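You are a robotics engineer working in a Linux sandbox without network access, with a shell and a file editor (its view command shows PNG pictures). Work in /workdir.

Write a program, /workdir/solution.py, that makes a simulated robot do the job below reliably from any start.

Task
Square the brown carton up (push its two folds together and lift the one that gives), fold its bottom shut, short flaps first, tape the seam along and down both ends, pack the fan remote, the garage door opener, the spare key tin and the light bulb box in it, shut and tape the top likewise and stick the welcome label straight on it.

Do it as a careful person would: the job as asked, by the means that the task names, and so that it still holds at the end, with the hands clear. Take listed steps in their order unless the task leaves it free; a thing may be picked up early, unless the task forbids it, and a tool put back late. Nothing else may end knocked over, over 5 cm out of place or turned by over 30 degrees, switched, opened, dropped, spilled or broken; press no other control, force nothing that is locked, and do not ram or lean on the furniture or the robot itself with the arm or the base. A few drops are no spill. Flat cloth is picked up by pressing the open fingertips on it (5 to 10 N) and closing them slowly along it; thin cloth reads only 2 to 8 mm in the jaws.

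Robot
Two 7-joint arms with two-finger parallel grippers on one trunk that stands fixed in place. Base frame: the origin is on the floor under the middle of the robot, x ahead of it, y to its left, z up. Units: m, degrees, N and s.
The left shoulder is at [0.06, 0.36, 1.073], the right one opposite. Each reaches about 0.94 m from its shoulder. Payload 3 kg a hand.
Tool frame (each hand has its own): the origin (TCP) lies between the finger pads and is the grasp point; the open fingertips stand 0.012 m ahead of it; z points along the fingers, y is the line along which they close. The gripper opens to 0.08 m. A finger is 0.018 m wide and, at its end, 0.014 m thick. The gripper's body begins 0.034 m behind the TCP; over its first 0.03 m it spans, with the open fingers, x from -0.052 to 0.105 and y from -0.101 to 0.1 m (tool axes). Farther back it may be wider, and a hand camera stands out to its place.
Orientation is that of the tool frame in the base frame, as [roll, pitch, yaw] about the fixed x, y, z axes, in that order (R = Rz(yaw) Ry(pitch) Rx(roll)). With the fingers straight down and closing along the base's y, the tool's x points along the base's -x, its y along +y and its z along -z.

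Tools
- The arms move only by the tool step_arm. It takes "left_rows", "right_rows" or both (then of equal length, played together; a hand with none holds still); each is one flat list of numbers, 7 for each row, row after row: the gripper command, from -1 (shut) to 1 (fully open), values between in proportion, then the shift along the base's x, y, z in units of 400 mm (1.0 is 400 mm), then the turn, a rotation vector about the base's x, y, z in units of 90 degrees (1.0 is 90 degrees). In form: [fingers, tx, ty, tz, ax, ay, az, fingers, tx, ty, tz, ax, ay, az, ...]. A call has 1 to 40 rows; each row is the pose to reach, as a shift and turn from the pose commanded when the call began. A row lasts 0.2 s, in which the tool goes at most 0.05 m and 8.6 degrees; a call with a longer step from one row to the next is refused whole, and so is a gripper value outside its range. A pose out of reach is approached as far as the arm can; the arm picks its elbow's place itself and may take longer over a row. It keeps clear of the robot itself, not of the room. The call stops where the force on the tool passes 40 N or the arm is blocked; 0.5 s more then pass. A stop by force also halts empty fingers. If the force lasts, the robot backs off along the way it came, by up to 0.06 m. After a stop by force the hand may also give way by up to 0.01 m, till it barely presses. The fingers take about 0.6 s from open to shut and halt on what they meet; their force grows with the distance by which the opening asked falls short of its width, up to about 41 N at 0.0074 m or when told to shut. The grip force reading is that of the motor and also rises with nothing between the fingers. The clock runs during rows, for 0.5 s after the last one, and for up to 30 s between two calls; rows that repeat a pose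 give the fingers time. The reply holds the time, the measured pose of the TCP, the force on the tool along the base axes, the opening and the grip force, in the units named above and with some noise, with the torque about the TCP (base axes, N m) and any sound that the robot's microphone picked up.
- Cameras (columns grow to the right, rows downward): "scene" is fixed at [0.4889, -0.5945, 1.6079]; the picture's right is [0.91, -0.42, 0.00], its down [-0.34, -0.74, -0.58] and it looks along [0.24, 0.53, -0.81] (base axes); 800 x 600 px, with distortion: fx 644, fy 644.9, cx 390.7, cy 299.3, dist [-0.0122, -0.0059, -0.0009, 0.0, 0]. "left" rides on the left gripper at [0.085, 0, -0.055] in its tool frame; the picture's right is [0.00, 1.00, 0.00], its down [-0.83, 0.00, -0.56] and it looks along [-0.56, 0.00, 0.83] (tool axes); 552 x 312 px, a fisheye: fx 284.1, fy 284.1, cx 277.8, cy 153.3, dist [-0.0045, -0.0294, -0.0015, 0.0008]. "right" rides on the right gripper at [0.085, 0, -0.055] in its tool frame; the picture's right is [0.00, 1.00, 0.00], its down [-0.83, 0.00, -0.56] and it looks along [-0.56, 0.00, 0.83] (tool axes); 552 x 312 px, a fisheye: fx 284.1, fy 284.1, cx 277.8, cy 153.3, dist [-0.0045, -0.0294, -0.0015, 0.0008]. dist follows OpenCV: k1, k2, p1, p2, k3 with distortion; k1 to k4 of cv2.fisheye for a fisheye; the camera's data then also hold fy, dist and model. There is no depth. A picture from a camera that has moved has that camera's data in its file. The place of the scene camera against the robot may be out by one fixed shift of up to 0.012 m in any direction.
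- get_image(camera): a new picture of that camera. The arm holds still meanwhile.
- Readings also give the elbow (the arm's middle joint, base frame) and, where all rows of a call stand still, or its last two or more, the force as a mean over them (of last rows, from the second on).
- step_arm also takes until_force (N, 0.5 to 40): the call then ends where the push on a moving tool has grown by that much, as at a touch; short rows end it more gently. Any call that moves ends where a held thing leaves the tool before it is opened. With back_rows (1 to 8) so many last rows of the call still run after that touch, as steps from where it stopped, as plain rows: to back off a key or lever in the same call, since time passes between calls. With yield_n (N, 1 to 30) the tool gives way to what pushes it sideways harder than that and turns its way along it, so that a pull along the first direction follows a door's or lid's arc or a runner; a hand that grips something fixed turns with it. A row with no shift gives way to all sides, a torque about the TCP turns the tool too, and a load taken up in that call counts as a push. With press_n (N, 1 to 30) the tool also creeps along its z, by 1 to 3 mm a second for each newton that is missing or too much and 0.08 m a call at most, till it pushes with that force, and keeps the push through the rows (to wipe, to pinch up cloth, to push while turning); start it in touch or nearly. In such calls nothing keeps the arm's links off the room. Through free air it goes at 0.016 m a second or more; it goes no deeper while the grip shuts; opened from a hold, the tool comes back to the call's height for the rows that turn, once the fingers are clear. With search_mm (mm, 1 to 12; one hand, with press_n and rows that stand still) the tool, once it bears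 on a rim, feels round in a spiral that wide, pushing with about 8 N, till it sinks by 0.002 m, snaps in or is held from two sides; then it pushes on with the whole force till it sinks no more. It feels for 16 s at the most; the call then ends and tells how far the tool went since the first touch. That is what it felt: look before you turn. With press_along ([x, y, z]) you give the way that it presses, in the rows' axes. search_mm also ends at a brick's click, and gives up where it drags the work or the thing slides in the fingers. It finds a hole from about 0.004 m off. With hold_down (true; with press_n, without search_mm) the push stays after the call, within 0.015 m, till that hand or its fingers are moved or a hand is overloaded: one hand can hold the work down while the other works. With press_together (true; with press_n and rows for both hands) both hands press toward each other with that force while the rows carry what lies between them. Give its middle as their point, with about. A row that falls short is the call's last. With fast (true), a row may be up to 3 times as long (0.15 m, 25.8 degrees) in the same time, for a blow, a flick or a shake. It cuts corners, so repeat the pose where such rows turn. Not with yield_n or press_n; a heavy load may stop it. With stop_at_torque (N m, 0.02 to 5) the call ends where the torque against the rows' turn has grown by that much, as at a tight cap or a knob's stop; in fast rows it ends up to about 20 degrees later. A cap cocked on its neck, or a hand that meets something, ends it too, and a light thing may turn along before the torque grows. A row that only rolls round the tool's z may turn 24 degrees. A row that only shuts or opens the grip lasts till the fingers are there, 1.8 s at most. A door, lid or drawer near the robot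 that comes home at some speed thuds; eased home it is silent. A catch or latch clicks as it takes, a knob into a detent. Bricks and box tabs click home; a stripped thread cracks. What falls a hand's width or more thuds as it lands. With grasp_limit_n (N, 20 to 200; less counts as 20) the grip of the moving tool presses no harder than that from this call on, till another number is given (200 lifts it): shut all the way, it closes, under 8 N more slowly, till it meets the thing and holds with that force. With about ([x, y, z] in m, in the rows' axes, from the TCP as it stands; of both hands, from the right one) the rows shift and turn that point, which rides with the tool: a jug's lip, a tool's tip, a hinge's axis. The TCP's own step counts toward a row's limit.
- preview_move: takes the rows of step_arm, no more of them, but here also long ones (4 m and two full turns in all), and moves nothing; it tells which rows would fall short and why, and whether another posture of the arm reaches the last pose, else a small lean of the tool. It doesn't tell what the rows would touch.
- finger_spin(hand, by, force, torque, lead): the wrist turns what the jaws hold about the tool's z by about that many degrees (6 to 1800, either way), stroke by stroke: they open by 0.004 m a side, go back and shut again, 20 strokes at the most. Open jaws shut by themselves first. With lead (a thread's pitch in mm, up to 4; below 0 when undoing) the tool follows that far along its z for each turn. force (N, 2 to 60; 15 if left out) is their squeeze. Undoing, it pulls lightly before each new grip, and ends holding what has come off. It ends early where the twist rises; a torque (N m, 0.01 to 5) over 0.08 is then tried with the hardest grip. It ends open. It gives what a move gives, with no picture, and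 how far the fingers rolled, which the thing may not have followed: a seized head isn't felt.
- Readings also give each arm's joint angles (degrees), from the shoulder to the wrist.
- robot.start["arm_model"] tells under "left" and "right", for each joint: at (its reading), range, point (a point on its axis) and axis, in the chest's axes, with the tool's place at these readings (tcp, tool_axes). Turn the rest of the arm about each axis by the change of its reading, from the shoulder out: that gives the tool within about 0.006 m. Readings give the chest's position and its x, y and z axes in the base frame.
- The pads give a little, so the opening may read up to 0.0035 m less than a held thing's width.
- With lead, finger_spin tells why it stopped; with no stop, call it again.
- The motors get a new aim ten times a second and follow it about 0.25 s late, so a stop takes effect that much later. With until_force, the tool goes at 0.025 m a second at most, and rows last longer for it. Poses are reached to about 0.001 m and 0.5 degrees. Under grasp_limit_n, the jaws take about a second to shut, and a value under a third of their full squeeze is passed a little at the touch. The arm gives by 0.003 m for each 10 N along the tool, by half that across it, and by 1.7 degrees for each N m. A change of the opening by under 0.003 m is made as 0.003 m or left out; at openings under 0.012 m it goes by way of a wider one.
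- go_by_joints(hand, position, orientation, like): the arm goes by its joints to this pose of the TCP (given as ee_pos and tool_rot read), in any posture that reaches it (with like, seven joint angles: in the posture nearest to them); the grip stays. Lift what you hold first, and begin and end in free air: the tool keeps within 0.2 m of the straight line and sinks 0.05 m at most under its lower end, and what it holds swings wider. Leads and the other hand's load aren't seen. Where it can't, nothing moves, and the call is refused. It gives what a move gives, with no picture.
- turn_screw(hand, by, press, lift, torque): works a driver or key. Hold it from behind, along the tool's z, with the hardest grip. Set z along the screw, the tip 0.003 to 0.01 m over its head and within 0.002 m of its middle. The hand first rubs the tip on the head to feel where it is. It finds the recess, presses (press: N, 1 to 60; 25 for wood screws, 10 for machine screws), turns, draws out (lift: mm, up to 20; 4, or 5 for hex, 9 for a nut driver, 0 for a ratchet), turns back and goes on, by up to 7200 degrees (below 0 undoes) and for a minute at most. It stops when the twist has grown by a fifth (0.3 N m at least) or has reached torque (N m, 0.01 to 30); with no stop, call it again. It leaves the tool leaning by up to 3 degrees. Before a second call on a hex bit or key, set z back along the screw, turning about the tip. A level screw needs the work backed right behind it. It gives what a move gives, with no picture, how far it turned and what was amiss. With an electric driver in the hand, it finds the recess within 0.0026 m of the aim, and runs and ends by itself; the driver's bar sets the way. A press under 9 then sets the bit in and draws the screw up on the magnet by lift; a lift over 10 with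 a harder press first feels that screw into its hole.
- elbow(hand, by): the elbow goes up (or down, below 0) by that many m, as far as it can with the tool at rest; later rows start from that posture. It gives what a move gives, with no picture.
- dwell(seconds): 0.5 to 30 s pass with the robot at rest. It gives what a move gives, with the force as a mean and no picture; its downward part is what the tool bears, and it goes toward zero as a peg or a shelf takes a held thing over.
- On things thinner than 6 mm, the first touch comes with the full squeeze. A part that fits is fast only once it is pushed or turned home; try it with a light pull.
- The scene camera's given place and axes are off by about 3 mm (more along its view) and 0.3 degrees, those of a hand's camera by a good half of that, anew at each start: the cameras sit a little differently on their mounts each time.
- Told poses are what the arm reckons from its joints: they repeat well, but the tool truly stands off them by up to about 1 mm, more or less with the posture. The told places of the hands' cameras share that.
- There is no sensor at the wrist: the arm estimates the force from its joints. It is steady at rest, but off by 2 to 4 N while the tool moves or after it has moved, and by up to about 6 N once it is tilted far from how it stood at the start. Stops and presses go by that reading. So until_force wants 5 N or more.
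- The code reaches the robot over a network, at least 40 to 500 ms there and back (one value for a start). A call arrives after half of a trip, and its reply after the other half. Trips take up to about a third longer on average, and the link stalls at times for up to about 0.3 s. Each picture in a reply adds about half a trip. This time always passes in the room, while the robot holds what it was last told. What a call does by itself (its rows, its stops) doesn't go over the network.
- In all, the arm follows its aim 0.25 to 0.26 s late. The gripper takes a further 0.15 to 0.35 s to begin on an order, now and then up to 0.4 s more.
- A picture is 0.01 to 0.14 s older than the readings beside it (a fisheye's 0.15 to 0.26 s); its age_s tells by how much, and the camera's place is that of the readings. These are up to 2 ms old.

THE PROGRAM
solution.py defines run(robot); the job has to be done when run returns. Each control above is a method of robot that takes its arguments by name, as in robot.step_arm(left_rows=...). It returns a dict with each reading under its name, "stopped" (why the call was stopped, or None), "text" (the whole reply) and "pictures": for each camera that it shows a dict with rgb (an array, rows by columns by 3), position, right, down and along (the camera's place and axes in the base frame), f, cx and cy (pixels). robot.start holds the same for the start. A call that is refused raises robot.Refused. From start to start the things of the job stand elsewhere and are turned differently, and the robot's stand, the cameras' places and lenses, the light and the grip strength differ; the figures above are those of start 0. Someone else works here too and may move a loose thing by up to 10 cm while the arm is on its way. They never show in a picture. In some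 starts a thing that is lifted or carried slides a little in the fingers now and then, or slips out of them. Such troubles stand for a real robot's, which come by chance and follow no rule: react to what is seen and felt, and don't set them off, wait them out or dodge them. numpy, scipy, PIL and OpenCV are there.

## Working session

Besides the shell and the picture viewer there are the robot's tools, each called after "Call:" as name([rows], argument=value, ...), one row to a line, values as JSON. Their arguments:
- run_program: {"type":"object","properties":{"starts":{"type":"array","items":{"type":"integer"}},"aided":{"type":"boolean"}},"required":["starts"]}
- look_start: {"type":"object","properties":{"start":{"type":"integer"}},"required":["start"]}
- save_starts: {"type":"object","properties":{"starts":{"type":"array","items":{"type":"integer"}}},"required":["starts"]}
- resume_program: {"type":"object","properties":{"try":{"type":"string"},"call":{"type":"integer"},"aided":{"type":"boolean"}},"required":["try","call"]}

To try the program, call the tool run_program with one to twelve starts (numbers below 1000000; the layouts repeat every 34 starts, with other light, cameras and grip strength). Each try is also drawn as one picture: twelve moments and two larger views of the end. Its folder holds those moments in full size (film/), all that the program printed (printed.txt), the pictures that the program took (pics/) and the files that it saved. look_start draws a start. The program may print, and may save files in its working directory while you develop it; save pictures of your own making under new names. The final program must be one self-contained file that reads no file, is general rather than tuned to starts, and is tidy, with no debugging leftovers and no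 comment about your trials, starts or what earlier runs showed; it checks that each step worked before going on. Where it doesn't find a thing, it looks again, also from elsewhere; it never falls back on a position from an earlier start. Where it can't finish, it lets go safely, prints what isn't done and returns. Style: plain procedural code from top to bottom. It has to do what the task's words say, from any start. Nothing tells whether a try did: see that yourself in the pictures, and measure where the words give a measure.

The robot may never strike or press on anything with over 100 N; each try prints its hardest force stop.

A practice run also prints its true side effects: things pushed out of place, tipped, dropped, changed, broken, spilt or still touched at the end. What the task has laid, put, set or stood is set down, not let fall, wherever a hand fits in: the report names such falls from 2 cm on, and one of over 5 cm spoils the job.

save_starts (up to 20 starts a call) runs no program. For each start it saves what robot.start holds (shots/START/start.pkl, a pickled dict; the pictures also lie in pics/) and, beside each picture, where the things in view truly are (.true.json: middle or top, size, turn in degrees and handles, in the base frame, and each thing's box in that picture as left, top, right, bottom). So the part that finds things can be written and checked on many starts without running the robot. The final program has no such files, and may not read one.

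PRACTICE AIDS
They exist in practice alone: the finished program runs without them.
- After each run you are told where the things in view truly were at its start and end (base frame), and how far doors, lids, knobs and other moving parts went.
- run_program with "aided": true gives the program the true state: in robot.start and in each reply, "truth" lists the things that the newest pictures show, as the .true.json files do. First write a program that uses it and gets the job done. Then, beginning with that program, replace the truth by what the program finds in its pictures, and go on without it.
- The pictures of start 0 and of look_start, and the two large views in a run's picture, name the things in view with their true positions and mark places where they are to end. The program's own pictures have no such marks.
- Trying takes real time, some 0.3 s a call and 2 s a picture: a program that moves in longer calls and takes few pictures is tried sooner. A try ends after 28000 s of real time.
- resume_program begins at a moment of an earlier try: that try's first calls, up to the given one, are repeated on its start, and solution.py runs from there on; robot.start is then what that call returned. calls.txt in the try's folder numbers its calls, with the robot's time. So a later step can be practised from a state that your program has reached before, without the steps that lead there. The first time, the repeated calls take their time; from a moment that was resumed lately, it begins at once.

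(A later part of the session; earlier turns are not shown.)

```bash
cd /workdir/w; cat p3_carton.py
```

```text
# ---------------------------------------------------------------- hands

SHOULDER = {"left": vec(0.06, 0.36, 1.073), "right": vec(0.06, -0.36, 1.073)}
SIDE = {"left": 1, "right": -1}
UPRIGHT_POSTURE = {"left": (25, 5, 5, 120, 0, 60, 0), "right": (25, 5, 5, 120, 0, 60, 0)}
POINTING_POSTURE = (60, 35, 10, 110, -112, 85, -45)
TAPING_POSTURE = (-10, 35, 10, 90, 80, 90, 60)


def wrist_for(hand, p, camera):
    """The last joint's angle with the fingers down at p and the camera toward the given direction."""
    return wrap(SIDE[hand] * (yaw_of(camera) - 180 - yaw_of(p - SHOULDER[hand])) + 45) - 45


def easier(hand, p, axis):
    """Of the two directions of an axis, the one for the camera that is farther from the wrist's stops."""
    return min((axis, -axis), key=lambda camera: abs(wrist_for(hand, p, camera) + 45))


def way_to(hand, p, R, height):
    """Waypoints for a roughly downward hand to a pose, over the given height, the wrist turning its free way."""
    p0, R0 = S.aim[hand]
    high = max(height, min(p0[2], p[2]))
    a, b = at_height(p0, max(high, p0[2])), at_height(p, max(high, p[2]))
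    twist = SIDE[hand] * (wrist_for(hand, b, R[:, 0]) - wrist_for(hand, a, R0[:, 0]))
    twist += yaw_of(b - SHOULDER[hand]) - yaw_of(a - SHOULDER[hand])
    middle = [((a + b) / 2, rot(UP, twist / 2) @ R0)] if abs(twist) > 120 and R0[2, 2] < -0.7 else []
    return [(a, R0), *middle, (b, R), (p, R)]


def reach(hand, p, R, height=1.05, opening=None):
    """Bring a roughly downward hand to a pose through free air."""
    way = way_to(hand, p, R, height)
    way[1] += (opening,)
    if not go(hand, *way, may_stop=True):
        shift(hand, UP * max(0.0, height - pose(hand)[0][2]))
        swing(hand, at_height(p, max(height, p[2])), R, (*UPRIGHT_POSTURE[hand][:6], wrist_for(hand, p, R[:, 0])))
        go(hand, (p, R, opening))


def press(hand, newtons, along, *waypoints, hold=8, **options):
    return go(hand, *(waypoints or [(None,)]), press_n=newtons, press_along=along.tolist(), hold=hold, **options)


def watch_pose(hand, centre):
    """Where a hand waits, with its camera on the carton."""
    eye = at_height(centre, 1.22) + vec(-0.19, 0.31 * SIDE[hand], 0)
    return viewpoint(eye, at_height(centre, 0.93), -UP)


def stand_back(centre, hands=HANDS):
    """Raise the hands to where they watch the carton, each in its upright posture."""
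    ways = {}
    for hand in hands:
        p, R = watch_pose(hand, centre)
        ways[hand] = [*way_to(hand, p, R, 1.08)[:-1], (p, R, 0.08)]
    move(**ways, may_stop=True)
    for hand in hands:
        p, R = watch_pose(hand, centre)
        like = (*UPRIGHT_POSTURE[hand][:6], wrist_for(hand, p, R[:, 0]))
        if np.abs(vec(*S.reading[hand + "_joint angles"]) - like).max() > 75 or np.linalg.norm(pose(hand)[0] - p) > 0.02:
            swing(hand, p, R, like)


def make_way_for(hand):
    """Draw the other hand back."""
    other = HANDS[hand == "left"]
    p = vec(0.42, 0.3 if other == "left" else -0.56, 1.12)
    if SIDE[other] * (p - S.aim[other][0])[1] > 0.1:
        reach(other, p, DOWN, opening=0.08)


def let_go():
    """Set down whatever the hands hold, and raise them."""
    for hand in HANDS:
        if S.opening[hand] == 0 and width(hand) > 0.012:
            go(hand, (at_height(pose(hand)[0], 0.76),), until_force=7, may_stop=True)
        jaws(hand, min(0.08, width(hand) + 0.02), may_stop=True)
        go(hand, (at_height(S.aim[hand][0], max(1.08, S.aim[hand][0][2])),), step=0.02, may_stop=True)


def attempt(step, *arguments, tries=3):
    """Do a step; when it fails, let go and begin it afresh."""
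    for left in reversed(range(tries)):
        try:
            return step(*arguments)
        except Failed as trouble:
            if not left:
                raise
            print(f"{trouble}; trying again"); where(trouble)
            let_go()


# ---------------------------------------------------------------- looking

LOOKOUTS = [("left", vec(0.65, 0.08, TABLE)), ("right", vec(0.66, -0.42, TABLE)), ("left", vec(0.76, 0.17, TABLE)),
            ("left", vec(0.72, -0.12, TABLE)), ("right", vec(0.6, -0.2, TABLE)), ("right", vec(0.66, -0.72, TABLE))]
# The hand, and its camera's height over the things, bearing from them and level distance.
CALIBRATION_VIEWS = [("left", 0.42, 160, 0.17), ("left", 0.28, 90, 0.17), ("left", 0.36, 270, 0.22),
                     ("right", 0.28, 270, 0.17), ("right", 0.42, 200, 0.26), ("right", 0.32, 190, 0.1)]


def look(hand):
    return develop(remounted(picture(hand), S.mounts[hand]))


def look_down(hand, target, height):
    """A picture of a place from that high above it, from the side of the hand's shoulder."""
    back = at_height(SHOULDER[hand] - target, 0)
    eye = target + unit(back) * max(0.4 * height, np.linalg.norm(back) - 0.58) + UP * height
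    make_way_for(hand)
    reach(hand, *viewpoint(eye, target, back), height=1.0, opening=0.08)
    return look(hand)


def search(*names):
    """Look over the table from one place after another till the things are found."""
    missing = set(names)
    for hand, target in LOOKOUTS:
        view = look_down(hand, target, 0.44)
        for name in sorted(missing):
            place = locate(view, name, target, 0.26)
            if place:
                S.places[name] = place
                missing.remove(name)
        if not missing:
            return
    raise Failed(f"the {' and the '.join(sorted(missing))} can't be found")


def calibrate():
    """Find how each hand's camera really sits, from how the small things appear from several sides."""
    names = [LABEL, *SIZES]
    marks = np.array([at_height(S.places[name][0], LOOKS[name].height) for name in names])
    target, sightings = vec(min(marks[:, 0].mean(), 0.68), marks[:, 1].mean(), 0.76), []
    for hand, height, yaw, back in CALIBRATION_VIEWS:
        make_way_for(hand)
        reach(hand, *viewpoint(target + heading(yaw) * back + UP * height, target, heading(yaw)), height=1.0)
        view = look(hand)
        for k, name in enumerate(names):
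            place = locate(view, name, marks[k], 0.02)
            if place:
                sightings.append((HANDS.index(hand), view, k, project(view, at_height(place[0], marks[k, 2]))))

    def misses(unknowns):
        mounts, points = unknowns[:12].reshape(2, 6), marks + unknowns[12:].reshape(-1, 2) @ (X, Y) / 1000
        pixels = [project(remounted(view, mounts[h]), points[k]) - seen for h, view, k, seen in sightings]
        return np.concatenate([*pixels, *mounts / np.repeat((5, 0.45), 3), unknowns[12:] / 50])

    unknowns = least_squares(misses, np.zeros(12 + 2 * len(names)), loss="soft_l1", f_scale=0.7).x
    unknowns = least_squares(misses, unknowns, loss="cauchy").x
    S.mounts = dict(zip(HANDS, unknowns[:12].reshape(2, 6)))
    dbg('MOUNTS', *unknowns[:12].reshape(2, 6).round(2), len(sightings), np.percentile(abs(misses(unknowns)[:2 * len(sightings)]), [50, 90, 100]).round(2))
    for name, by in zip(names, unknowns[12:].reshape(-1, 2)):
        S.places[name] = S.places[name][0] + vec(*by, 0) / 1000, S.places[name][1]; dbg('    ', name, err(name, *S.places[name]))


def see(name, height=0.27):
    """Look at a thing from close by, following it if it isn't where it was, and give its middle and direction."""
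    for _ in range(4):
        last = S.places[name][0]
        hand = "right" if name in (FLAT, GUN) or last[1] < -0.17 else "left"
        place = locate(look_down(hand, at_height(last, LOOKS[name].height), height), name, last, 0.14)
        if not place:
            search(name)
            continue
        S.places[name] = place
        if np.linalg.norm(place[0] - last) < 0.05:
            return place
    raise Failed(f"the {name} can't be made out")


def see_carton(shape):
    """Find the opened carton with both hands' cameras, and give their views."""
    for aside in (0 * X, X * 0.05, Y * 0.08, -Y * 0.08):
        stand_back(S.box[0] + aside)
        views = [look(hand) for hand in HANDS]
        found = locate_carton(views, shape, *S.box)
        if found:
            *S.box, S.skew = found; boxerr()
            return views
    raise Failed("the carton isn't to be seen as it should be")


# ---------------------------------------------------------------- tape gun

GUN_HEIGHT = 0.769
GUN_GRIP = (-0.04, -0.0175)     # on the handle, along and across the gun from its middle
ROLLER = vec(-0.1825, -0.0335, 0)   # in the tool frame
ROLLER_RADIUS = 0.012
GUN_SPOTS = [vec(x, y, 0) for y in (-0.8, -0.77) for x in (0.66, 0.7, 0.63)]


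def gun_grip(centre, nose):
    return at_height(centre, GUN_HEIGHT) + nose * GUN_GRIP[0] + left_of(nose) * GUN_GRIP[1], frame(-UP, -nose)


def take_gun():
    """Grip the tape gun by its handle from above and lift it."""
    place = see(GUN, 0.3)
    p, R = gun_grip(*place)
    reach("right", p + UP * 0.06, R, height=0.9, opening=0.06)
    go("right", (p,), step=0.015)
    jaws("right", 0)
    need(0.018 < width("right") < 0.026, "the tape gun's handle isn't in the fingers")
    S.gun_home = S.gun_home or place
    shift("right", UP * 0.06, step=0.015)


def put_gun(centre, nose):
    p, R = gun_grip(centre, nose)
    go("right", (at_height(S.aim["right"][0], 0.95),), (at_height(p, 0.95), R), (p + UP * 0.012, R))
    go("right", (p,), step=0.004, hold=1)
    jaws("right", 0.06)
    shift("right", UP * 0.1)
    S.places[GUN] = centre, nose


def bring_gun(centre, nose):
    """See to it that the tape gun lies at a place."""
    for _ in range(3):
        here, along = see(GUN, 0.3)
        if np.linalg.norm(here - centre) < 0.02 and along @ nose > cos(10):
            return
        take_gun()
        put_gun(centre, nose)
    raise Failed("the tape gun won't lie where it is put")


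def parking_place():
    """A free place for the tape gun, out of the way to the right."""
    view = look_down("right", at_height(GUN_SPOTS[0], TABLE), 0.4)
    footprint = grid(np.arange(-0.17, 0.17, 0.005), np.arange(-0.08, 0.08, 0.005), [TABLE + 0.01])
    return max(GUN_SPOTS, key=lambda spot: min(0.96, share([view], "grey red tape card", spot + footprint))), X


# ---------------------------------------------------------------- squaring

FLAT_SPOT = vec(0.60, -0.38, 0)
FOLD_SPOT = vec(0.60, -0.32, 0)
TAPE_SPOT = vec(0.605, -0.24, 0)
PACK_SPOT = vec(0.60, -0.40, 0)


def fetch_flat():
    """Slide the flat carton under the fingertips to its spot, its folds to the left and right."""
    for _ in range(8):
        centre, along = see(FLAT, 0.42)
        turn = wrap(-90 - yaw_of(along))
        if np.linalg.norm(centre - FLAT_SPOT) < 0.02 and abs(turn) < 5:
            return
        R = frame(-UP, -left_of(along))
        reach("right", at_height(centre + along * 0.03, 0.775), R, height=0.9, opening=0.08)
        press("right", 10, -UP)
        z = S.aim["right"][0][2]
        way = [(at_height(FLAT_SPOT + rot(UP, t) @ along * 0.03, z), rot(UP, 1.25 * t) @ R) for t in np.linspace(0, turn, 4)]
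        press("right", 10, -UP, *way, hold=1, step=0.01, turn=4)
        shift("right", UP * 0.04, step=0.01)
        S.places[FLAT] = FLAT_SPOT, -Y
    raise Failed("the flat carton won't slide into place")


def square_up(level):
    """Push the folds together, lift the right one and take the walls well past square, as they spring back.

    The fold gives most easily when it is pushed at the height of its crease; level is the offset from there.
    """
    centre, along = S.places[FLAT]
    fold, hinge = centre - along * 0.19, centre + along * 0.03
    stop = at_height(fold - along * 0.011, TABLE + TIP + 0.003)

    def corner(angle):
        return at_height(hinge, 0.7435) + 0.16 * (along * cos(angle) + UP * sin(angle))

    def finger_at(tip, side, tilt):
        """The right hand, wide open, with its outer (1) or inner (-1) fingertip at a point."""
        R = frame(lean(-along, tilt), -left_of(along))
        return tip - side * 0.039 * (along * cos(tilt) - UP * sin(tilt)) - R[:, 2] * TIP, R, 0.078

    def lifter(angle, gap):
        return finger_at(corner(angle) + along * gap + UP * np.interp(angle, [40, 80], [level - 0.0005, -0.003]),
                         1, np.interp(angle, [40, 80], [10, 6]))

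    def presser(angle, tilt=-8, clear=0.0):
        return finger_at(corner(angle) - along * np.interp(angle, [100, 135], [0.086, 0.078]) + UP * (clear + 0.001), -1, tilt)

    def backstop(angle):
        return (stop - along * max(0.0, 0.043 - 0.055 * cos(angle) / sin(angle)),)

    def push():
        return (idle - force("left")) @ along

    reach("left", stop - along * 0.012 + UP * 0.06, frame(-UP, -along), height=0.95, opening=0.04)
    p, R, opening = lifter(2, 0.012)
    reach("right", p + UP * 0.06, R, height=0.9, opening=opening)
    move([(stop - along * 0.012 + UP * 0.004,)], [(p + UP * 0.004,)], step=0.015)
    move([(stop,)], [lifter(2, 0.004)], step=0.004, hold=1)
    gap, idle = 0.004, force("left")
    for angle, newtons in ((2, 9), (4.5, 23)):
        while push() < newtons and gap > -0.036:
            gap -= 0.004
            go("right", lifter(angle, gap + 0.004), lifter(angle, gap), step=0.003, touch=True)
        rb(f'push {gap:.3f}')
    gave = push() > 15 and go("right", *(lifter(a, np.interp(a, [6, 22], [gap, -0.010])) for a in range(6, 39, 2)),
                              step=0.008, touch=True, may_stop=True) and push() < 15
    rb(f'gave {gave}')
    if not gave:
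        go("right", lifter(2, 0.0), lifter(2, 0.02), step=0.008, may_stop=True)
        move([(stop - along * 0.012,), (stop - along * 0.012 + UP * 0.1,)], [(None,), (p + UP * 0.1,)], may_stop=True)
        return False
    angles = range(40, 101, 4)
    move([backstop(a) for a in angles], [lifter(a, -0.010) for a in angles], step=0.008, touch=HANDS); rb(100)
    go("right", presser(100, 6), presser(100), step=0.004, turn=4, touch=True)
    aside = backstop(100)[0] - along * 0.015
    go("left", (aside + UP * 0.01,), (aside + UP * 0.12 - along * 0.02,), (at_height(fold - along * 0.24, 1.04),))
    go("right", *(presser(a) for a in range(103, 120, 3)), step=0.008, touch=True)
    go("right", *(presser(a) for a in range(121, 134, 3)), step=0.008, touch=True); rb(133)
    wait(8)
    go("right", *(presser(a, clear=0.006 + (133 - a) * 0.0007) for a in range(128, 90, -6)), step=0.012)
    shift("right", UP * 0.08)
    S.box = hinge - along * 0.11, along
    return True


def open_carton():
    for level in (0, 0.001, -0.001, 0.002):
        attempt(fetch_flat)
        if square_up(level):
            see_carton(tube_shape)
            return need(abs(S.skew) < 20, "the carton's walls have sprung back")
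    raise Failed("the carton's fold doesn't give")


# ---------------------------------------------------------------- turning the carton over

def roll(grip, half, across, angle, to):
    """Clamp the carton between both hands at grip, roll it a quarter turn away about that line and set it down."""
    def hands(point, turn, out):
        poses = []
        for hand in HANDS:
            R = rot(across, turn) @ frame(-SIDE[hand] * across, UP) @ rot(Y, -15)
            poses.append((point + SIDE[hand] * across * (half + out + 0.0015) - R[:, 2] * TIP, R, 0.04))
        return poses

    def both(*stations, **options):
        move(*zip(*(hands(*station) for station in stations)), **options); print('   err', *[np.round((pose(h)[0] - q[0]) * 1000) for h, q in zip(HANDS, hands(*stations[-1]))], end=''); qq()

    both((grip + UP * 0.1, angle, 0.06), (grip, angle, 0.03))
    both((grip, angle, -0.005), step=0.006, hold=1, touch=HANDS)
    both((at_height(grip, 0.955), angle, -0.005), (at_height(to, 0.955), angle + 90, -0.005),
         (to + UP * 0.008, angle + 90, -0.005), step=0.02, turn=6, touch=HANDS)
    both((to, angle + 90, -0.005), step=0.004, hold=1, touch=HANDS)
    both((to, angle + 90, 0.012), (to + UP * 0.08, min(angle + 90, 20), 0.05), step=0.015)


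def stand_tube_up():
    centre, along = S.box
    away = left_of(along)
    roll(at_height(centre - away * 0.015, 0.864), HALF_LENGTH, -along, -35, at_height(FOLD_SPOT + away * 0.04, 0.886))
    S.box = FOLD_SPOT, along


def turn_over():
    centre, along = S.box
    across = left_of(along)
    roll(at_height(centre - along * 0.04, 0.894), HALF_WIDTH, across, -80, at_height(PACK_SPOT + along * 0.05, 0.894))
    roll(at_height(PACK_SPOT - along * 0.005, 0.894), HALF_WIDTH, across, -90, at_height(PACK_SPOT + along * 0.04, 0.825))
    S.box = PACK_SPOT, along


# ---------------------------------------------------------------- flaps

def fold_short_flaps(rim):
    """With the seam across, push both short flaps in and bend each far down, so that it springs back to level."""
    centre, along = S.box
    toward_robot = -left_of(along)

    def finger(hand, fold, up=0.0, back=0.0):
        inward = along * SIDE[hand]
        dip = np.interp(fold, [0, 60, 115, 170], [55, 50, 45, 82])
        rise = inward * sin(dip) + UP * cos(dip)
        R = frame(inward * cos(dip) - UP * sin(dip), toward_robot * cos(27) - rise * sin(27))
        flap, outside = inward * sin(fold) + UP * cos(fold), UP * sin(fold) - inward * cos(fold)
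        thickness = 0.002 + 0.009 * abs(R[:, 0] @ outside) + 0.014 * abs(R[:, 1] @ outside)
        tip = (at_height(centre - inward * (0.112 + back), rim - 0.004 + up) - toward_robot * 0.01
               + flap * np.interp(fold, [0, 90, 115], [0.06, 0.04, 0.035]) + outside * thickness)
        return tip - R[:, 2] * TIP, R, 0.0

    def both(*stations, **options):
        return move(*([finger(hand, *station) for station in stations] for hand in HANDS), **options)

    both((0, 0.06, 0.08), (0, 0, 0.02))
    both(*((fold,) for fold in range(5, 116, 10)), step=0.01, touch=HANDS)
    for hand in HANDS:
        go(hand, *(finger(hand, fold) for fold in np.linspace(115, 162, 8)), step=0.005, turn=5, touch=True)
        wait(6); rb('short', hand)
        go(hand, *(finger(hand, fold) for fold in np.linspace(162, 115, 6)), step=0.01, touch=True)
    both((100,), (85,), (85, 0.13), step=0.02)


def pinch_card(hand):
    jaws(hand, 0); rb('pinch', hand)
    need(0.0008 < width(hand) < 0.008, "the flap isn't between the fingers")


def turn_box(rim, spot, yaw):
    """Pinch a standing long flap from above and slide the carton to a spot, its seam along yaw."""
    centre, along = S.box

    def pinch(share, up=0.0):
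        seam = rot(UP, share * wrap(yaw - yaw_of(along))) @ along
        return at_height(centre + (spot - centre) * share - left_of(seam) * 0.0815, rim + 0.066 + up), frame(-UP, -seam)

    reach("right", *pinch(0, 0.06), height=rim + 0.16, opening=0.05)
    go("right", pinch(0), step=0.02)
    pinch_card("right")
    go("right", *map(pinch, np.linspace(0, 1, 15)[1:]), turn=6)
    jaws("right", 0.04)
    shift("right", UP * 0.09)
    S.box = spot, heading(-abs(yaw))


def bring_box(rim, stage, spot, yaw):
    """See to it that the carton stands at a spot, its seam along yaw."""
    for _ in range(4):
        see_carton(box_shape(rim, stage))
        if np.linalg.norm(S.box[0] - spot) < 0.02 and abs(wrap(yaw - yaw_of(S.box[1]))) < 6:
            return
        turn_box(rim, spot, yaw)
    raise Failed("the carton won't slide into place")


def crease_long_flaps(rim):
    """With the seam ahead, pinch each long flap from its near end and bend it over until it stays half shut."""
    centre, along = S.box
    across, ahead = left_of(along), frame(along, UP)

    def pinch(side, fold, out=0.0):
        bent = rot(along, side * fold)
        return at_height(centre + side * across * 0.0815 - along * (0.097 + out), rim) + bent @ UP * 0.07, bent @ ahead

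    swing("left", at_height(centre - along * 0.15 + across * 0.3, 1.12), ahead, POINTING_POSTURE)
    for side in (1, -1):
        go("left", (*pinch(side, 0, 0.05), 0.04), pinch(side, 0), step=0.025)
        pinch_card("left")
        go("left", *(pinch(side, fold) for fold in np.linspace(0, 72, 11)[1:]), hold=1, touch=True)
        wait(6)
        go("left", *(pinch(side, fold) for fold in (64, 56, 48, 42)))
        jaws("left", 0.02)
        go("left", pinch(side, 42, 0.05))
    go("left", (at_height(centre - along * 0.15, rim + 0.16),), (at_height(centre - along * 0.15 + across * 0.3, 1.15), ahead))
    swing("left", *watch_pose("left", centre), UPRIGHT_POSTURE["left"])


# ---------------------------------------------------------------- taping

def hold_flaps_shut(top):
    """Press both long flaps down with a finger each, and twist them against each other till the carton is square."""
    centre, along = S.box
    twist = np.clip(7 * S.skew, -20, 20)

    def fingers(turn, z):
        ahead = rot(UP, turn) @ along
        R = frame(lean(ahead, 35), ahead)
        return at_height(centre - along * 0.055, z) - R[:, 2] * TIP, R

    reach("left", *fingers(-twist / 2, top + 0.1), height=top + 0.15, opening=0.08)
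    go("left", fingers(-twist / 2, top + 0.014), step=0.015, touch=True)
    jaws("left", 0.028, touch=True)
    go("left", fingers(-twist / 2, top + 0.002), step=0.005, touch=True)
    press("left", 20, -UP)
    z = S.aim["left"][0][2] - TIP * cos(35)
    press("left", 20, -UP, fingers(twist / 2, z), turn=2, hold_down=True); rb('shut', 'left')


def hold_box_down(hand, top, ahead):
    """Press on the shut carton beside its long edge, so that it can't slide."""
    centre, along = S.box
    outward = SIDE[hand] * left_of(along)
    R = frame(lean(-outward, 35), outward)
    p = at_height(centre + along * ahead + outward * 0.064, top + 0.012) - R[:, 2] * TIP
    go(hand, (p + outward * 0.12 + UP * 0.1, R, 0.04), (p + outward * 0.02 + UP * 0.03,), (p,))
    press(hand, 25, -UP, hold_down=True); rb('held', hand); qq()


def tape_seam(top):
    """Roll the tape up the far end, along the seam and down the near end, and cut it."""
    centre, along = S.box
    across, roller = left_of(along), ROLLER.copy()

    def gun(place, tilt):
        R = frame(across, UP) @ rot(UP, -tilt)
        return place - R @ roller, R

    def feel(face, outward):
        """Press the roller on a face and tell how far out it stands from where it was thought to be."""
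        press("right", 8, -outward, hold=16, touch=True)
        p, R = pose("right")
        off = (p + R @ roller - face) @ outward - ROLLER_RADIUS; rb('feel %.4f' % off)
        need(abs(off) < 0.012, "the tape gun's roller doesn't meet the carton")
        return off

    def round_edge(edge, radius, bearings, tilts):
        return [gun(edge + radius * (UP * cos(b) + along * sin(b)), t) for b, t in zip(bearings, tilts)]

    def run_along(*waypoints, step=0.005, **options):
        go("right", *waypoints, step=step, turn=4, touch=True, **options); rb('run', 'right')

    far = at_height(centre + along * HALF_LENGTH, top)
    start = far + along * (ROLLER_RADIUS + 0.008) - UP * 0.055
    poised = gun(at_height(start - across * 0.24 - along * 0.13, 0.88), 0)
    go("right", (at_height(S.aim["right"][0], 0.95),), (poised[0] - across * 0.06,), poised); qq()
    hold_flaps_shut(top)
    go("right", gun(start - across * 0.15 + UP * 0.02, 0), gun(start - across * 0.05, 0), gun(start, 0)); qq()
    far = far + along * feel(far, along)
    run_along(gun(far + along * 0.005 - UP * 0.055, 0), gun(far + along * 0.005 - UP * 0.02, 0))
    run_along(*round_edge(far, 0.007, range(90, -1, -18), [0] * 6), gun(far - along * 0.012 + UP * 0.008, 0))
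    roller[0] -= feel(far, UP)
    run_along(gun(far - along * 0.05 + UP * 0.009, 0), step=0.008)
    shift("left", UP * 0.07)
    shift("left", across * 0.15)
    hold_box_down("left", top, -0.03)
    near = far - along * 2 * HALF_LENGTH
    run_along(gun(far - along * 0.14 + UP * 0.008, 20), gun(near + along * 0.008 + UP * 0.008, 45), step=0.008); qq()
    run_along(*round_edge(near - UP * 0.006, 0.0155, range(-10, -91, -20), range(47, 60, 3)),
              gun(near - along * 0.0155 - UP * 0.014, 60), hold=1); qq()
    near = near - along * feel(near, -along)
    end = near - along * 0.0075 - UP * 0.058
    run_along(gun(end + UP * 0.044, 60), gun(end, 60), step=0.004, hold=2); qq()
    S.heard = ""
    for tilt in (48, 40, 35, 30, 25):
        if "snap" not in S.heard:
            run_along(gun(end - along * 0.001, tilt), hold=1)
    shift("right", -along * 0.035, step=0.005)
    shift("left", UP * 0.06)
    go("right", gun(end - along * 0.04 - across * 0.15 + UP * 0.05, 30), poised, (poised[0] - across * 0.06, DOWN)); qq()
```

```bash
cd /workdir/w; cat p4_pack.py p5_label.py p6_run.py dw.py
```

```text
# ---------------------------------------------------------------- packing

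RELAY_SPOTS = [vec(x, -0.2, 0) for x in (0.6, 0.57, 0.64, 0.68)]
CARTON_FLOOR = 0.745
HAND_OFFSET = 0.016             # of the TCP from the carton's middle, when the hand is inside it

# In the order of packing: place across the carton, height above its floor, side of the hand's camera.
# They make a narrow pile in the middle, which leaves room for the short flaps to be bent in.
PILE = {TIN: (-0.041, 0.0, 1), OPENER: (0.046, 0.0, -1), REMOTE: (-0.016, 0.024, 1), BULB: (-0.016, 0.044, 1)}


def block(low, high, spacing=0.007):
    """Points that fill a block."""
    axes = [np.linspace(a, b, 1 + math.ceil((b - a) / spacing)) for a, b in zip(low, high)]
    return np.stack(np.meshgrid(*axes), -1).reshape(-1, 3)


def hand_points(opening):
    """Points on the fingers, the gripper's body and its camera, in the tool frame."""
    finger = np.vstack([block((-0.009, 0, -0.008), (0.009, 0.014, TIP)), block((-0.01, 0, -0.034), (0.01, 0.027, -0.012))])
    finger += Y * opening / 2
    return np.vstack([finger, finger * (1, -1, 1), block((-0.032, -0.101, -0.09), (0.032, 0.101, -0.034), 0.014),
                      block((-0.052, -0.045, -0.09), (0.11, 0.045, -0.034), 0.014)])


def obstacles(besides):
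    """What stands on the table, each as its middle, direction and size: feeder, label, leaflet, carton, items."""
    label, away = S.places[LABEL]
    things = [(label + away * 0.025, away, vec(0.118, 0.12, 0.075)), (label, away, vec(0.114, 0.076, 0.076)),
              (vec(S.far_side + 0.2, -0.25, 0), X, vec(0.2, 0.6, 0.4)), (*S.box, vec(0.235, 0.175, 0.19))]
    return things + [(*S.places[name], SIZES[name]) for name in PILE if name in S.places and name != besides]


def clearance(points, things):
    least = 1.0
    for centre, along, size in things:
        d = points - at_height(centre, TABLE)
        outside = np.column_stack([abs(d @ along) - size[0] / 2, abs(d @ left_of(along)) - size[1] / 2, d[:, 2] - size[2]])
        least = min(least, (np.linalg.norm(np.maximum(outside, 0), axis=1) + np.minimum(outside.max(1), 0)).min())
    return least


def item_points(name, centre, along):
    half = SIZES[name] / 2
    return at_height(centre, TABLE + half[2]) + block(-half, half, 0.012) @ np.array([along, left_of(along), UP])


def hand_for(p, R):
    """The hand that reaches a pose, the left by choice, or None."""
    for hand in HANDS if p[1] < 0.03 else HANDS[:1]:
        if -190 < wrist_for(hand, p, R[:, 0]) < 100 and 0.36 < np.linalg.norm(p - R[:, 2] * 0.23 - SHOULDER[hand]) < 0.775:
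            return hand


def best_grip(name, centre, along):
    """The grip across an item's width that has most room around it: that room, and the pose."""
    size, things = SIZES[name], obstacles(name)
    hand, options = hand_points(size[1] + 0.022), [(-1.0, -1.0, None, None)]
    for tilt, slide, camera in itertools.product((0, 15, -15, 30), (0, -0.15, 0.15, -0.27, 0.27), (along, -along)):
        R = frame(lean(camera, tilt), camera)
        p = at_height(centre + along * slide * size[0], TABLE + size[2] / 2 + 0.007)
        awkward = abs(tilt) * 1e-4 + abs(slide) * 0.01
        if hand_for(p, R) and options[-1][0] < 0.012 - awkward:
            room = clearance(p + hand @ R.T, things)
            options.append(max(options[-1], (min(room, 0.012) - awkward, room, p, R), key=lambda option: option[0]))
    _, room, p, R = options[-1]
    return min(room, clearance(item_points(name, centre, along), things[:2]) + 0.002), p, R


def best_slide(name):
    """Where to press on a hemmed-in item with shut fingertips, and by how much to slide it to get a grip on it."""
    (centre, along), size, things = S.places[name], SIZES[name], obstacles(name)
    hand, body = hand_points(0), item_points(name, centre, along)
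    presses = []
    for yaw, tilt, slide in itertools.product(range(0, 360, 15), (0, 20, 35, 48), (0, -0.2, 0.2)):
        R = frame(lean(heading(yaw), tilt), heading(yaw))
        p = at_height(centre + along * slide * size[0], TABLE + size[2] + 0.009 * sin(tilt)) - R[:, 2] * TIP
        if hand_for(p, R):
            presses.append((min(clearance(p + hand @ R.T, things), 0.015) - tilt * 1e-4 - abs(slide) * 0.01, p, R))
    presses = sorted(presses, key=lambda option: -option[0])[:6]
    options, tight, shares = [], min(0.008, clearance(body, things) - 0.001), np.linspace(0, 1, 6)[1:]
    for distance, yaw in itertools.product((0.03, 0.055, 0.085, 0.12), range(0, 360, 20)):
        by = heading(yaw) * distance
        x, y, _ = centre + by
        if x > min(centre[0], 0.55) and y < S.left_side and clearance(np.vstack([body + by * k for k in shares]), things) > tight:
            room = best_grip(name, centre + by, along)[0]
            if room == -1:
                room = -0.1 * x
            for score, p, R in presses:
                if hand_for(p + by, R):
                    free = min(score, clearance(np.vstack([p + by * k + hand @ R.T for k in shares[::2]]), things))
                    options.append((3 * free + min(room, 0.016) - distance * 0.03, free, room, p, R, by))
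    need(options, f"the {name} is hemmed in")
    return max(options, key=lambda option: option[0])[1:]


def slide_item(name):
    _, _, p, R, by = best_slide(name)
    hand = min(hand_for(p, R), hand_for(p + by, R), key=lambda hand: hand != hand_for(p, R))
    make_way_for(hand)
    reach(hand, p + UP * 0.008, R, height=0.93, opening=0)
    press(hand, 8, -UP, hold=12)
    press(hand, 8, -UP, (S.aim[hand][0] + by,), hold=1, step=0.006)
    shift(hand, UP * 0.12)
    S.places[name] = S.places[name][0] + by, S.places[name][1]


def grip_item(hand, name, p, R):
    """Take an item across its width and lift it a little."""
    breadth = SIZES[name][1]
    make_way_for(hand)
    reach(hand, p + UP * 0.07, R, height=0.93, opening=breadth + 0.022)
    go(hand, (p,), step=0.015)
    jaws(hand, 0); rb('grip', hand)
    need(abs(width(hand) - breadth) < 0.005, f"the {name} isn't in the fingers")
    shift(hand, UP * 0.02, step=0.01)


def relay(name):
    """Bring an item to a free spot beside the carton, where the right hand can take it as it needs to."""
    (centre, along), size = S.places[name], SIZES[name]
    room, p, R = best_grip(name, centre, along)
    if room < 0.007:
        return slide_item(name)
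    hand = hand_for(p, R)
    grip_item(hand, name, p, R)
    hand_at = hand_points(size[1] + 0.022) @ DOWN.T + UP * (TABLE + 0.017)
    spot = max(RELAY_SPOTS, key=lambda spot: min(0.01, clearance(
        np.vstack([spot + hand_at, item_points(name, spot, X)]), obstacles(name))))
    turns = [rot(UP, yaw - yaw_of(along)) for yaw in (0, 180)]
    turn = min(turns, key=lambda Q: -(Q @ R)[0, 2] + 0.01 * (Q @ R)[0, 0])
    p, R = spot + turn @ (p - centre), turn @ R
    S.places[name] = spot, X
    go(hand, *way_to(hand, p + UP * 0.015, R, 0.89))
    go(hand, (p + UP * 0.001,), step=0.005)
    jaws(hand, size[1] + 0.022)
    shift(hand, UP * 0.1)


def packing_grip(name):
    """The right hand's pose on an item for taking it into the carton, or None where that can't be had."""
    (centre, along), size, (place, _, side) = S.places[name], SIZES[name], PILE[name]
    camera = along * np.sign(-along[0])
    p = at_height(centre - camera * (HAND_OFFSET + place * side), TABLE + min(size[2] + 0.002, 0.03))
    R = frame(lean(camera, 10), camera)
    if p[1] < -0.14 and 0.52 < p[0] < 0.75 and -camera[0] > cos(30) and clearance(p + hand_points(size[1] + 0.022) @ R.T, obstacles(name)) > 0:
        return p, R


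def put_in_carton(name):
    (_, level, side), (middle, seam), (p, R) = PILE[name], S.box, packing_grip(name)
    grip_item("right", name, p, R)
    camera = left_of(seam) * side
    R = frame(lean(camera, 10), camera)
    p = at_height(middle - camera * HAND_OFFSET, max(0.781, CARTON_FLOOR + level + p[2] - TABLE + 0.001))
    go("right", *way_to("right", at_height(p + camera * 0.021, 0.985), R, 0.985),
       (at_height(p + camera * 0.018, 0.935),), (at_height(p, 0.92),))
    go("right", (p + UP * 0.015,), step=0.012, hold=1); rb('low', 'right')
    go("right", (p,), step=0.005, hold=1); rb('in', 'right')
    jaws("right", SIZES[name][1] + 0.016)
    go("right", (p + UP * 0.02,), (at_height(p, 0.93),), (at_height(p, 1.0),), step=0.015)


def is_in_carton(name):
    middle = S.box[0]
    reach("right", *viewpoint(at_height(middle - X * 0.03, 1.12), at_height(middle, 0.76), -X), opening=0.08)
    view = look("right")
    return any(locate(view, name, middle, 0.08, CARTON_FLOOR - TABLE + level) for level in (PILE[name][1], 0.0))


def pack(name):
    """Bring an item to hand and lay it in the carton."""
    bring_box(TOP_RIM, "open", PACK_SPOT, 0)
    if not (name in S.carried and is_in_carton(name)):
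        for _ in range(7):
            see(name)
            if packing_grip(name):
                break
            relay(name)
        need(packing_grip(name), f"the {name} can't be brought to hand")
        S.carried.add(name)
        put_in_carton(name)
        need(is_in_carton(name), f"the {name} isn't in the carton")
    del S.places[name]
# ---------------------------------------------------------------- label

LABEL_PLACE = 0.04              # of its middle from the seam


def take_label():
    """Pinch the end of the label that juts out of the feeder and peel it off."""
    centre, away = see(LABEL, 0.23)
    edge = at_height(centre - away * LABEL_LENGTH / 2, LABEL_HEIGHT)
    R = frame(lean(away, 55), left_of(away))

    def at(inward, up):
        return edge + away * inward + UP * up, R

    reach("left", *at(-0.06, 0.08), height=1.0, opening=0.03); qq()
    go("left", at(-0.03, 0.01), at(0.008, 0), at(0.0134, 0.017), step=0.008); rb('in', 'left'); qq()
    jaws("left", 0); rb('shut', 'left')
    go("left", at(0.009, 0.029), at(0, 0.048), at(-0.03, 0.078), at(-0.05, 0.13), step=0.006)


def stick_label(top):
    """Lay the label on the left flap, far end first, and rub it down."""
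    centre, along = S.box
    across = left_of(along)
    end = at_height(centre + across * LABEL_PLACE + along * LABEL_LENGTH / 2, top)

    def laying(slopes, up=0.0):
        """The label with its far end on the carton, its thirds rising at these slopes."""
        p = end + UP * up + sum(n * (UP * sin(a) - along * cos(a)) for n, a in zip((0.038, 0.038, 0.03), slopes))
        return p, frame(lean(along, 90 - slopes[2]), across)

    hold_box_down("right", top, 0.06)
    p, R = laying((55, 47, 32), 0.04)
    go("left", (at_height(S.aim["left"][0], p[2] + 0.02),), (p + UP * 0.02, R), (p, R)); qq()
    go("left", laying((55, 47, 32), -0.002), step=0.006, hold=1)
    go("left", laying((30, 35, 40)), laying((10, 25, 50)), laying((0, 8, 60)), step=0.006, hold=1); rb('laid'); qq()
    jaws("left", 0.016, hold=3)
    shift("left", -S.aim["left"][1][:, 2] * 0.08, step=0.006)
    R = frame(lean(along, 20), across)
    for inward in (0.019, 0.057, 0.095):
        p = end - along * inward - R[:, 2] * TIP
        go("left", (p + UP * 0.04, R, 0), (p + UP * 0.007,), step=0.02)
        press("left", 10, -UP); rb('rub', 'left')
        shift("left", UP * 0.04)
    shift("right", UP * 0.08)
# ---------------------------------------------------------------- the job

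def survey():
    S.places, S.carried, S.gun_home = {}, set(), None
    S.mounts = {hand: np.zeros(6) for hand in HANDS}
    search(*LOOKS)
    calibrate()
    spread = np.array([S.places[name][0] for name in (LABEL, *PILE)])
    S.far_side, S.left_side = max(0.74, spread[:, 0].max()), spread[:, 1].max() + 0.03
    S.parking = parking_place()


def fold_short(rim):
    bring_box(rim, "open", FOLD_SPOT, -90)
    fold_short_flaps(rim)


def fold_long(rim):
    bring_box(rim, "short flaps in", TAPE_SPOT, 0)
    crease_long_flaps(rim)
    see_carton(box_shape(rim, "creased"))


def tape(rim, gun_place):
    take_gun()
    tape_seam(rim + 0.002)
    put_gun(*gun_place)
    views = see_carton(box_shape(rim, "shut"))
    centre, along = S.box
    seam = at_height(centre, rim + 0.002) + along * np.linspace(-0.1, 0.1, 21)[:, None]
    dbg('tape share', share(views, "tape", seam))
    need(share(views, "tape", seam) > 0.8, "the seam isn't taped")


def shut_bottom():
    stand_tube_up()
    attempt(fold_short, BOTTOM_RIM)
    attempt(fold_long, BOTTOM_RIM)
    tape(BOTTOM_RIM, S.parking)
    turn_over()


def shut_top():
    see_carton(box_shape(TOP_RIM, "open"))
    turn_box(TOP_RIM, FOLD_SPOT, 90)
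    attempt(fold_short, TOP_RIM)
    attempt(fold_long, TOP_RIM)
    tape(TOP_RIM, S.gun_home)


def label():
    see_carton(box_shape(TOP_RIM, "shut"))
    take_label()
    stick_label(TOP_RIM + 0.002)
    see_carton(box_shape(TOP_RIM, "shut"))


STEPS = [("finding the things", survey),
         ("putting the tape gun aside", lambda: attempt(bring_gun, *S.parking)),
         ("squaring the carton up", open_carton),
         ("shutting and taping the bottom", shut_bottom),
         *((f"packing the {name}", lambda name=name: attempt(pack, name)) for name in PILE),
         ("shutting and taping the top", shut_top),
         ("sticking the label on", label),
         ("putting the tape gun back", lambda: attempt(bring_gun, *S.gun_home))]


def run(robot):
    begin(robot)
    for number, (name, step) in enumerate(STEPS):
        try:
            stage(number, name); step()
        except (Failed, robot.Refused) as trouble:
            where(trouble); let_go()
            print(f"Stopped: {trouble}. Not done: {', '.join(name for name, _ in STEPS[number:])}.")
            return
    print("The carton is packed, taped and labelled.")

# ======================================================== DEV ONLY
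import pickle
np.set_printoptions(precision=4, suppress=True, linewidth=170)
_note = note
def note(reading):
    _note(reading)
    if reading is S.robot.start: return
    odd = [l for l in reading['text'].split('\n') if l.strip() and not any(l.startswith(k + ':') for k in reading) and not l.startswith(('stops so', 'taken'))]
    if reading['stopped']: print('   STOP', reading['stopped'][:150])
    if odd and 'as much as was asked' not in odd[0]: print('   !!', *[o[:220] for o in odd])
_move = move
def move(*a, **k):
    ok = False
    try:
        ok = _move(*a, **k); return ok
    finally:
        if not ok and not S.reading['stopped']: rb('   SHORT'); qq()
_begin = begin
def begin(robot):
    _begin(robot); S.T = {}
    for h in HANDS:
        if S.reading[h + '_finger_force'] > 8: S.opening[h] = 0
def picture(camera):
    r = S.robot.get_image(camera=camera)
    t = r.get('truth') or []
    if isinstance(t, dict): t = t.get('things', t)
    S.Tprev = getattr(S, 'Tnow', {}); S.Tnow = {x['name']: x for x in t}; S.T.update(S.Tnow)
    P = r['pictures'][camera]; S.nk = getattr(S, 'nk', 0) + 1
    Q = {k: v for k, v in P.items() if k != 'rgb'}; Q['png'] = cv2.imencode('.png', P['rgb'][..., ::-1])[1]
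    Q.update(truth=S.Tnow, cam=camera, poses={h: pose(h) for h in HANDS})
    pickle.dump(Q, open('v%03d_%s.pkl' % (S.nk, camera), 'wb')); print('  pic', S.nk, camera)
    return P
def dbg(*a): print(*a)
def where(e):
    import traceback
    print('FAILED', repr(e)[:200], [f'{x.name}:{x.lineno}' for x in traceback.extract_tb(e.__traceback__)][1:]); rb(); qq()
def stage(number, name):
    print('=====', number, name, 't%.0f' % S.reading['clock'], 'call', S.calls)
    pickle.dump({k: v for k, v in vars(S).items() if k in KEEP}, open('state%d.pkl' % number, 'wb'))
KEEP = ('mounts', 'places', 'carried', 'gun_home', 'far_side', 'left_side', 'parking', 'box', 'skew')
def err(name, c, a):
    T = S.Tnow
    if name == FLAT:
        if 'brown carton' not in T: return ''
        t = flat_true(T)
    else:
        v = T.get({GUN: 'red tape gun'}.get(name, name))
        if not v: return ''
        t = at_height(v['centre'], 0), heading(v['yaw'] + 90 * (name == LABEL))
    return 'err %s %.1f' % (((c - t[0])[:2] * 1e3).round(1), wrap(yaw_of(a) - yaw_of(t[1]), 180)) + (' z%.3f tilt %s' % (v['centre'][2], v['tilt']) if name in SIZES else '')
def boxerr():
    T = {**S.Tprev, **S.Tnow}
    try:
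        c, e = box_true(T, yaw_of(S.box[1])); print('BOX', S.box[0][:2], 'yaw %.1f skew %.1f' % (yaw_of(S.box[1]), S.skew), 'err', ((S.box[0] - c)[:2] * 1e3).round(1), '%.1f' % wrap(yaw_of(S.box[1]) - yaw_of(e)), 'true skew', skew_true(T, e), end='')
    except Exception: print('BOX', S.box[0][:2], 'yaw %.1f skew %.1f' % (yaw_of(S.box[1]), S.skew), end='')
    state(T)
class Counting:
    def __init__(self, robot): self.r = robot; S.calls = 0
    def __getattr__(self, k):
        v = getattr(self.r, k)
        if k in ('start', 'Refused'): return v
        def f(**a):
            out = v(**a); S.calls += 1; return out
        return f
def snap(name, c='scene', show=True):
    P = picture(c); cv2.imwrite(name + '.png', P['rgb'][..., ::-1]); T = S.Tnow; o = []
    for k, v in T.items():
        if k.startswith('brown carton ') and 'now' in v: o.append(''.join(w[0] for w in k.split()[2:]) + '=%g' % v['now'])
    if 'brown carton' in T: v = T['brown carton']; o.append(f"C{v['centre']} y{v['yaw']} t{v['tilt']}")
    if show: print('  [%s]' % name, ' '.join(sorted(o)))
    return T
def rb(tag='', *hs):
    r = S.reading
    print(tag, 't%.0f' % r['clock'], *[f"|{h[0]} {np.round(r[h+'_ee_pos'],3).tolist()} F{r[h+'_force']} w{r[h+'_grip_width']}" for h in hs or HANDS])
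def qq(*hs): print('  q', *[np.round(S.reading[h + '_joint angles']).astype(int).tolist() for h in hs or HANDS])
def tt(*names):
    for n in names:
        v = S.Tnow.get(n); print('  ', n, v and {k: v[k] for k in v if k not in ('name', 'box')})
def flat_true(T):
    if 'brown carton' in T:
        v = T['brown carton']; e = heading(v['yaw']); return at_height(v['centre'], 0) + e * .08, e
    v = T['brown carton back wall']; e = -left_of(-vec(*v['axis'])); return at_height(v['centre'], 0) - e * .08, unit(e)
def box_true(T, want):
    W = {k.split()[2]: v for k, v in T.items() if k.startswith('brown carton') and k.endswith('wall')}
    v = T['brown carton']; e = heading(v['yaw']); n = left_of(e)
    o = next(w for k, w in W.items()); c = at_height(v['centre'], 0)
    c = c + n * .0815 * np.sign((at_height(o['centre'], 0) - c) @ n)
    e = e * np.sign(e @ heading(want))
    c = c + e * .0815 * sin(skew_true(T, e)) * np.sign((c - at_height(v['centre'], 0)) @ left_of(e))
    return c, e
def ends(top, tag='e'):
    c, e = S.box
    p, R = viewpoint(at_height(c - e * .22 + Y * .12, top + .03), at_height(c - e * .11, top - .03), -UP)
    go('left', (at_height(p, 1.1), R), (p, R), may_stop=True); snap(tag + 'near', 'left', 0); go('left', (at_height(p, 1.15), R), may_stop=True)
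    p, R = viewpoint(at_height(c + e * .17 - Y * .17, top + .06), at_height(c + e * .11, top - .03), -UP)
    go('right', (at_height(p, 1.1), R), (p, R), may_stop=True); snap(tag + 'far', 'right', 0); go('right', (at_height(p, 1.15), R), may_stop=True)
def skew_true(T, e):
    for k, v in T.items():
        if k.startswith('brown carton') and k.endswith('wall') and 'now' in v: return round((90 - v['now'] if k.split()[2] != 'back' else v['now'] - 90) * (1 if v['centre'][2] > .83 else -1), 1)
    return 0
def state(T):
    o = [''.join(w[0] for w in k.split()[2:]) + '=%g' % v['now'] for k, v in T.items() if k.startswith('brown carton ') and 'now' in v]
    print(' ', *sorted(o))
def guarded(f):
    def run(robot):
        try: f(Counting(robot))
        except Exception as e: where(e)
        print(' \n' * 1100)
    return run
```

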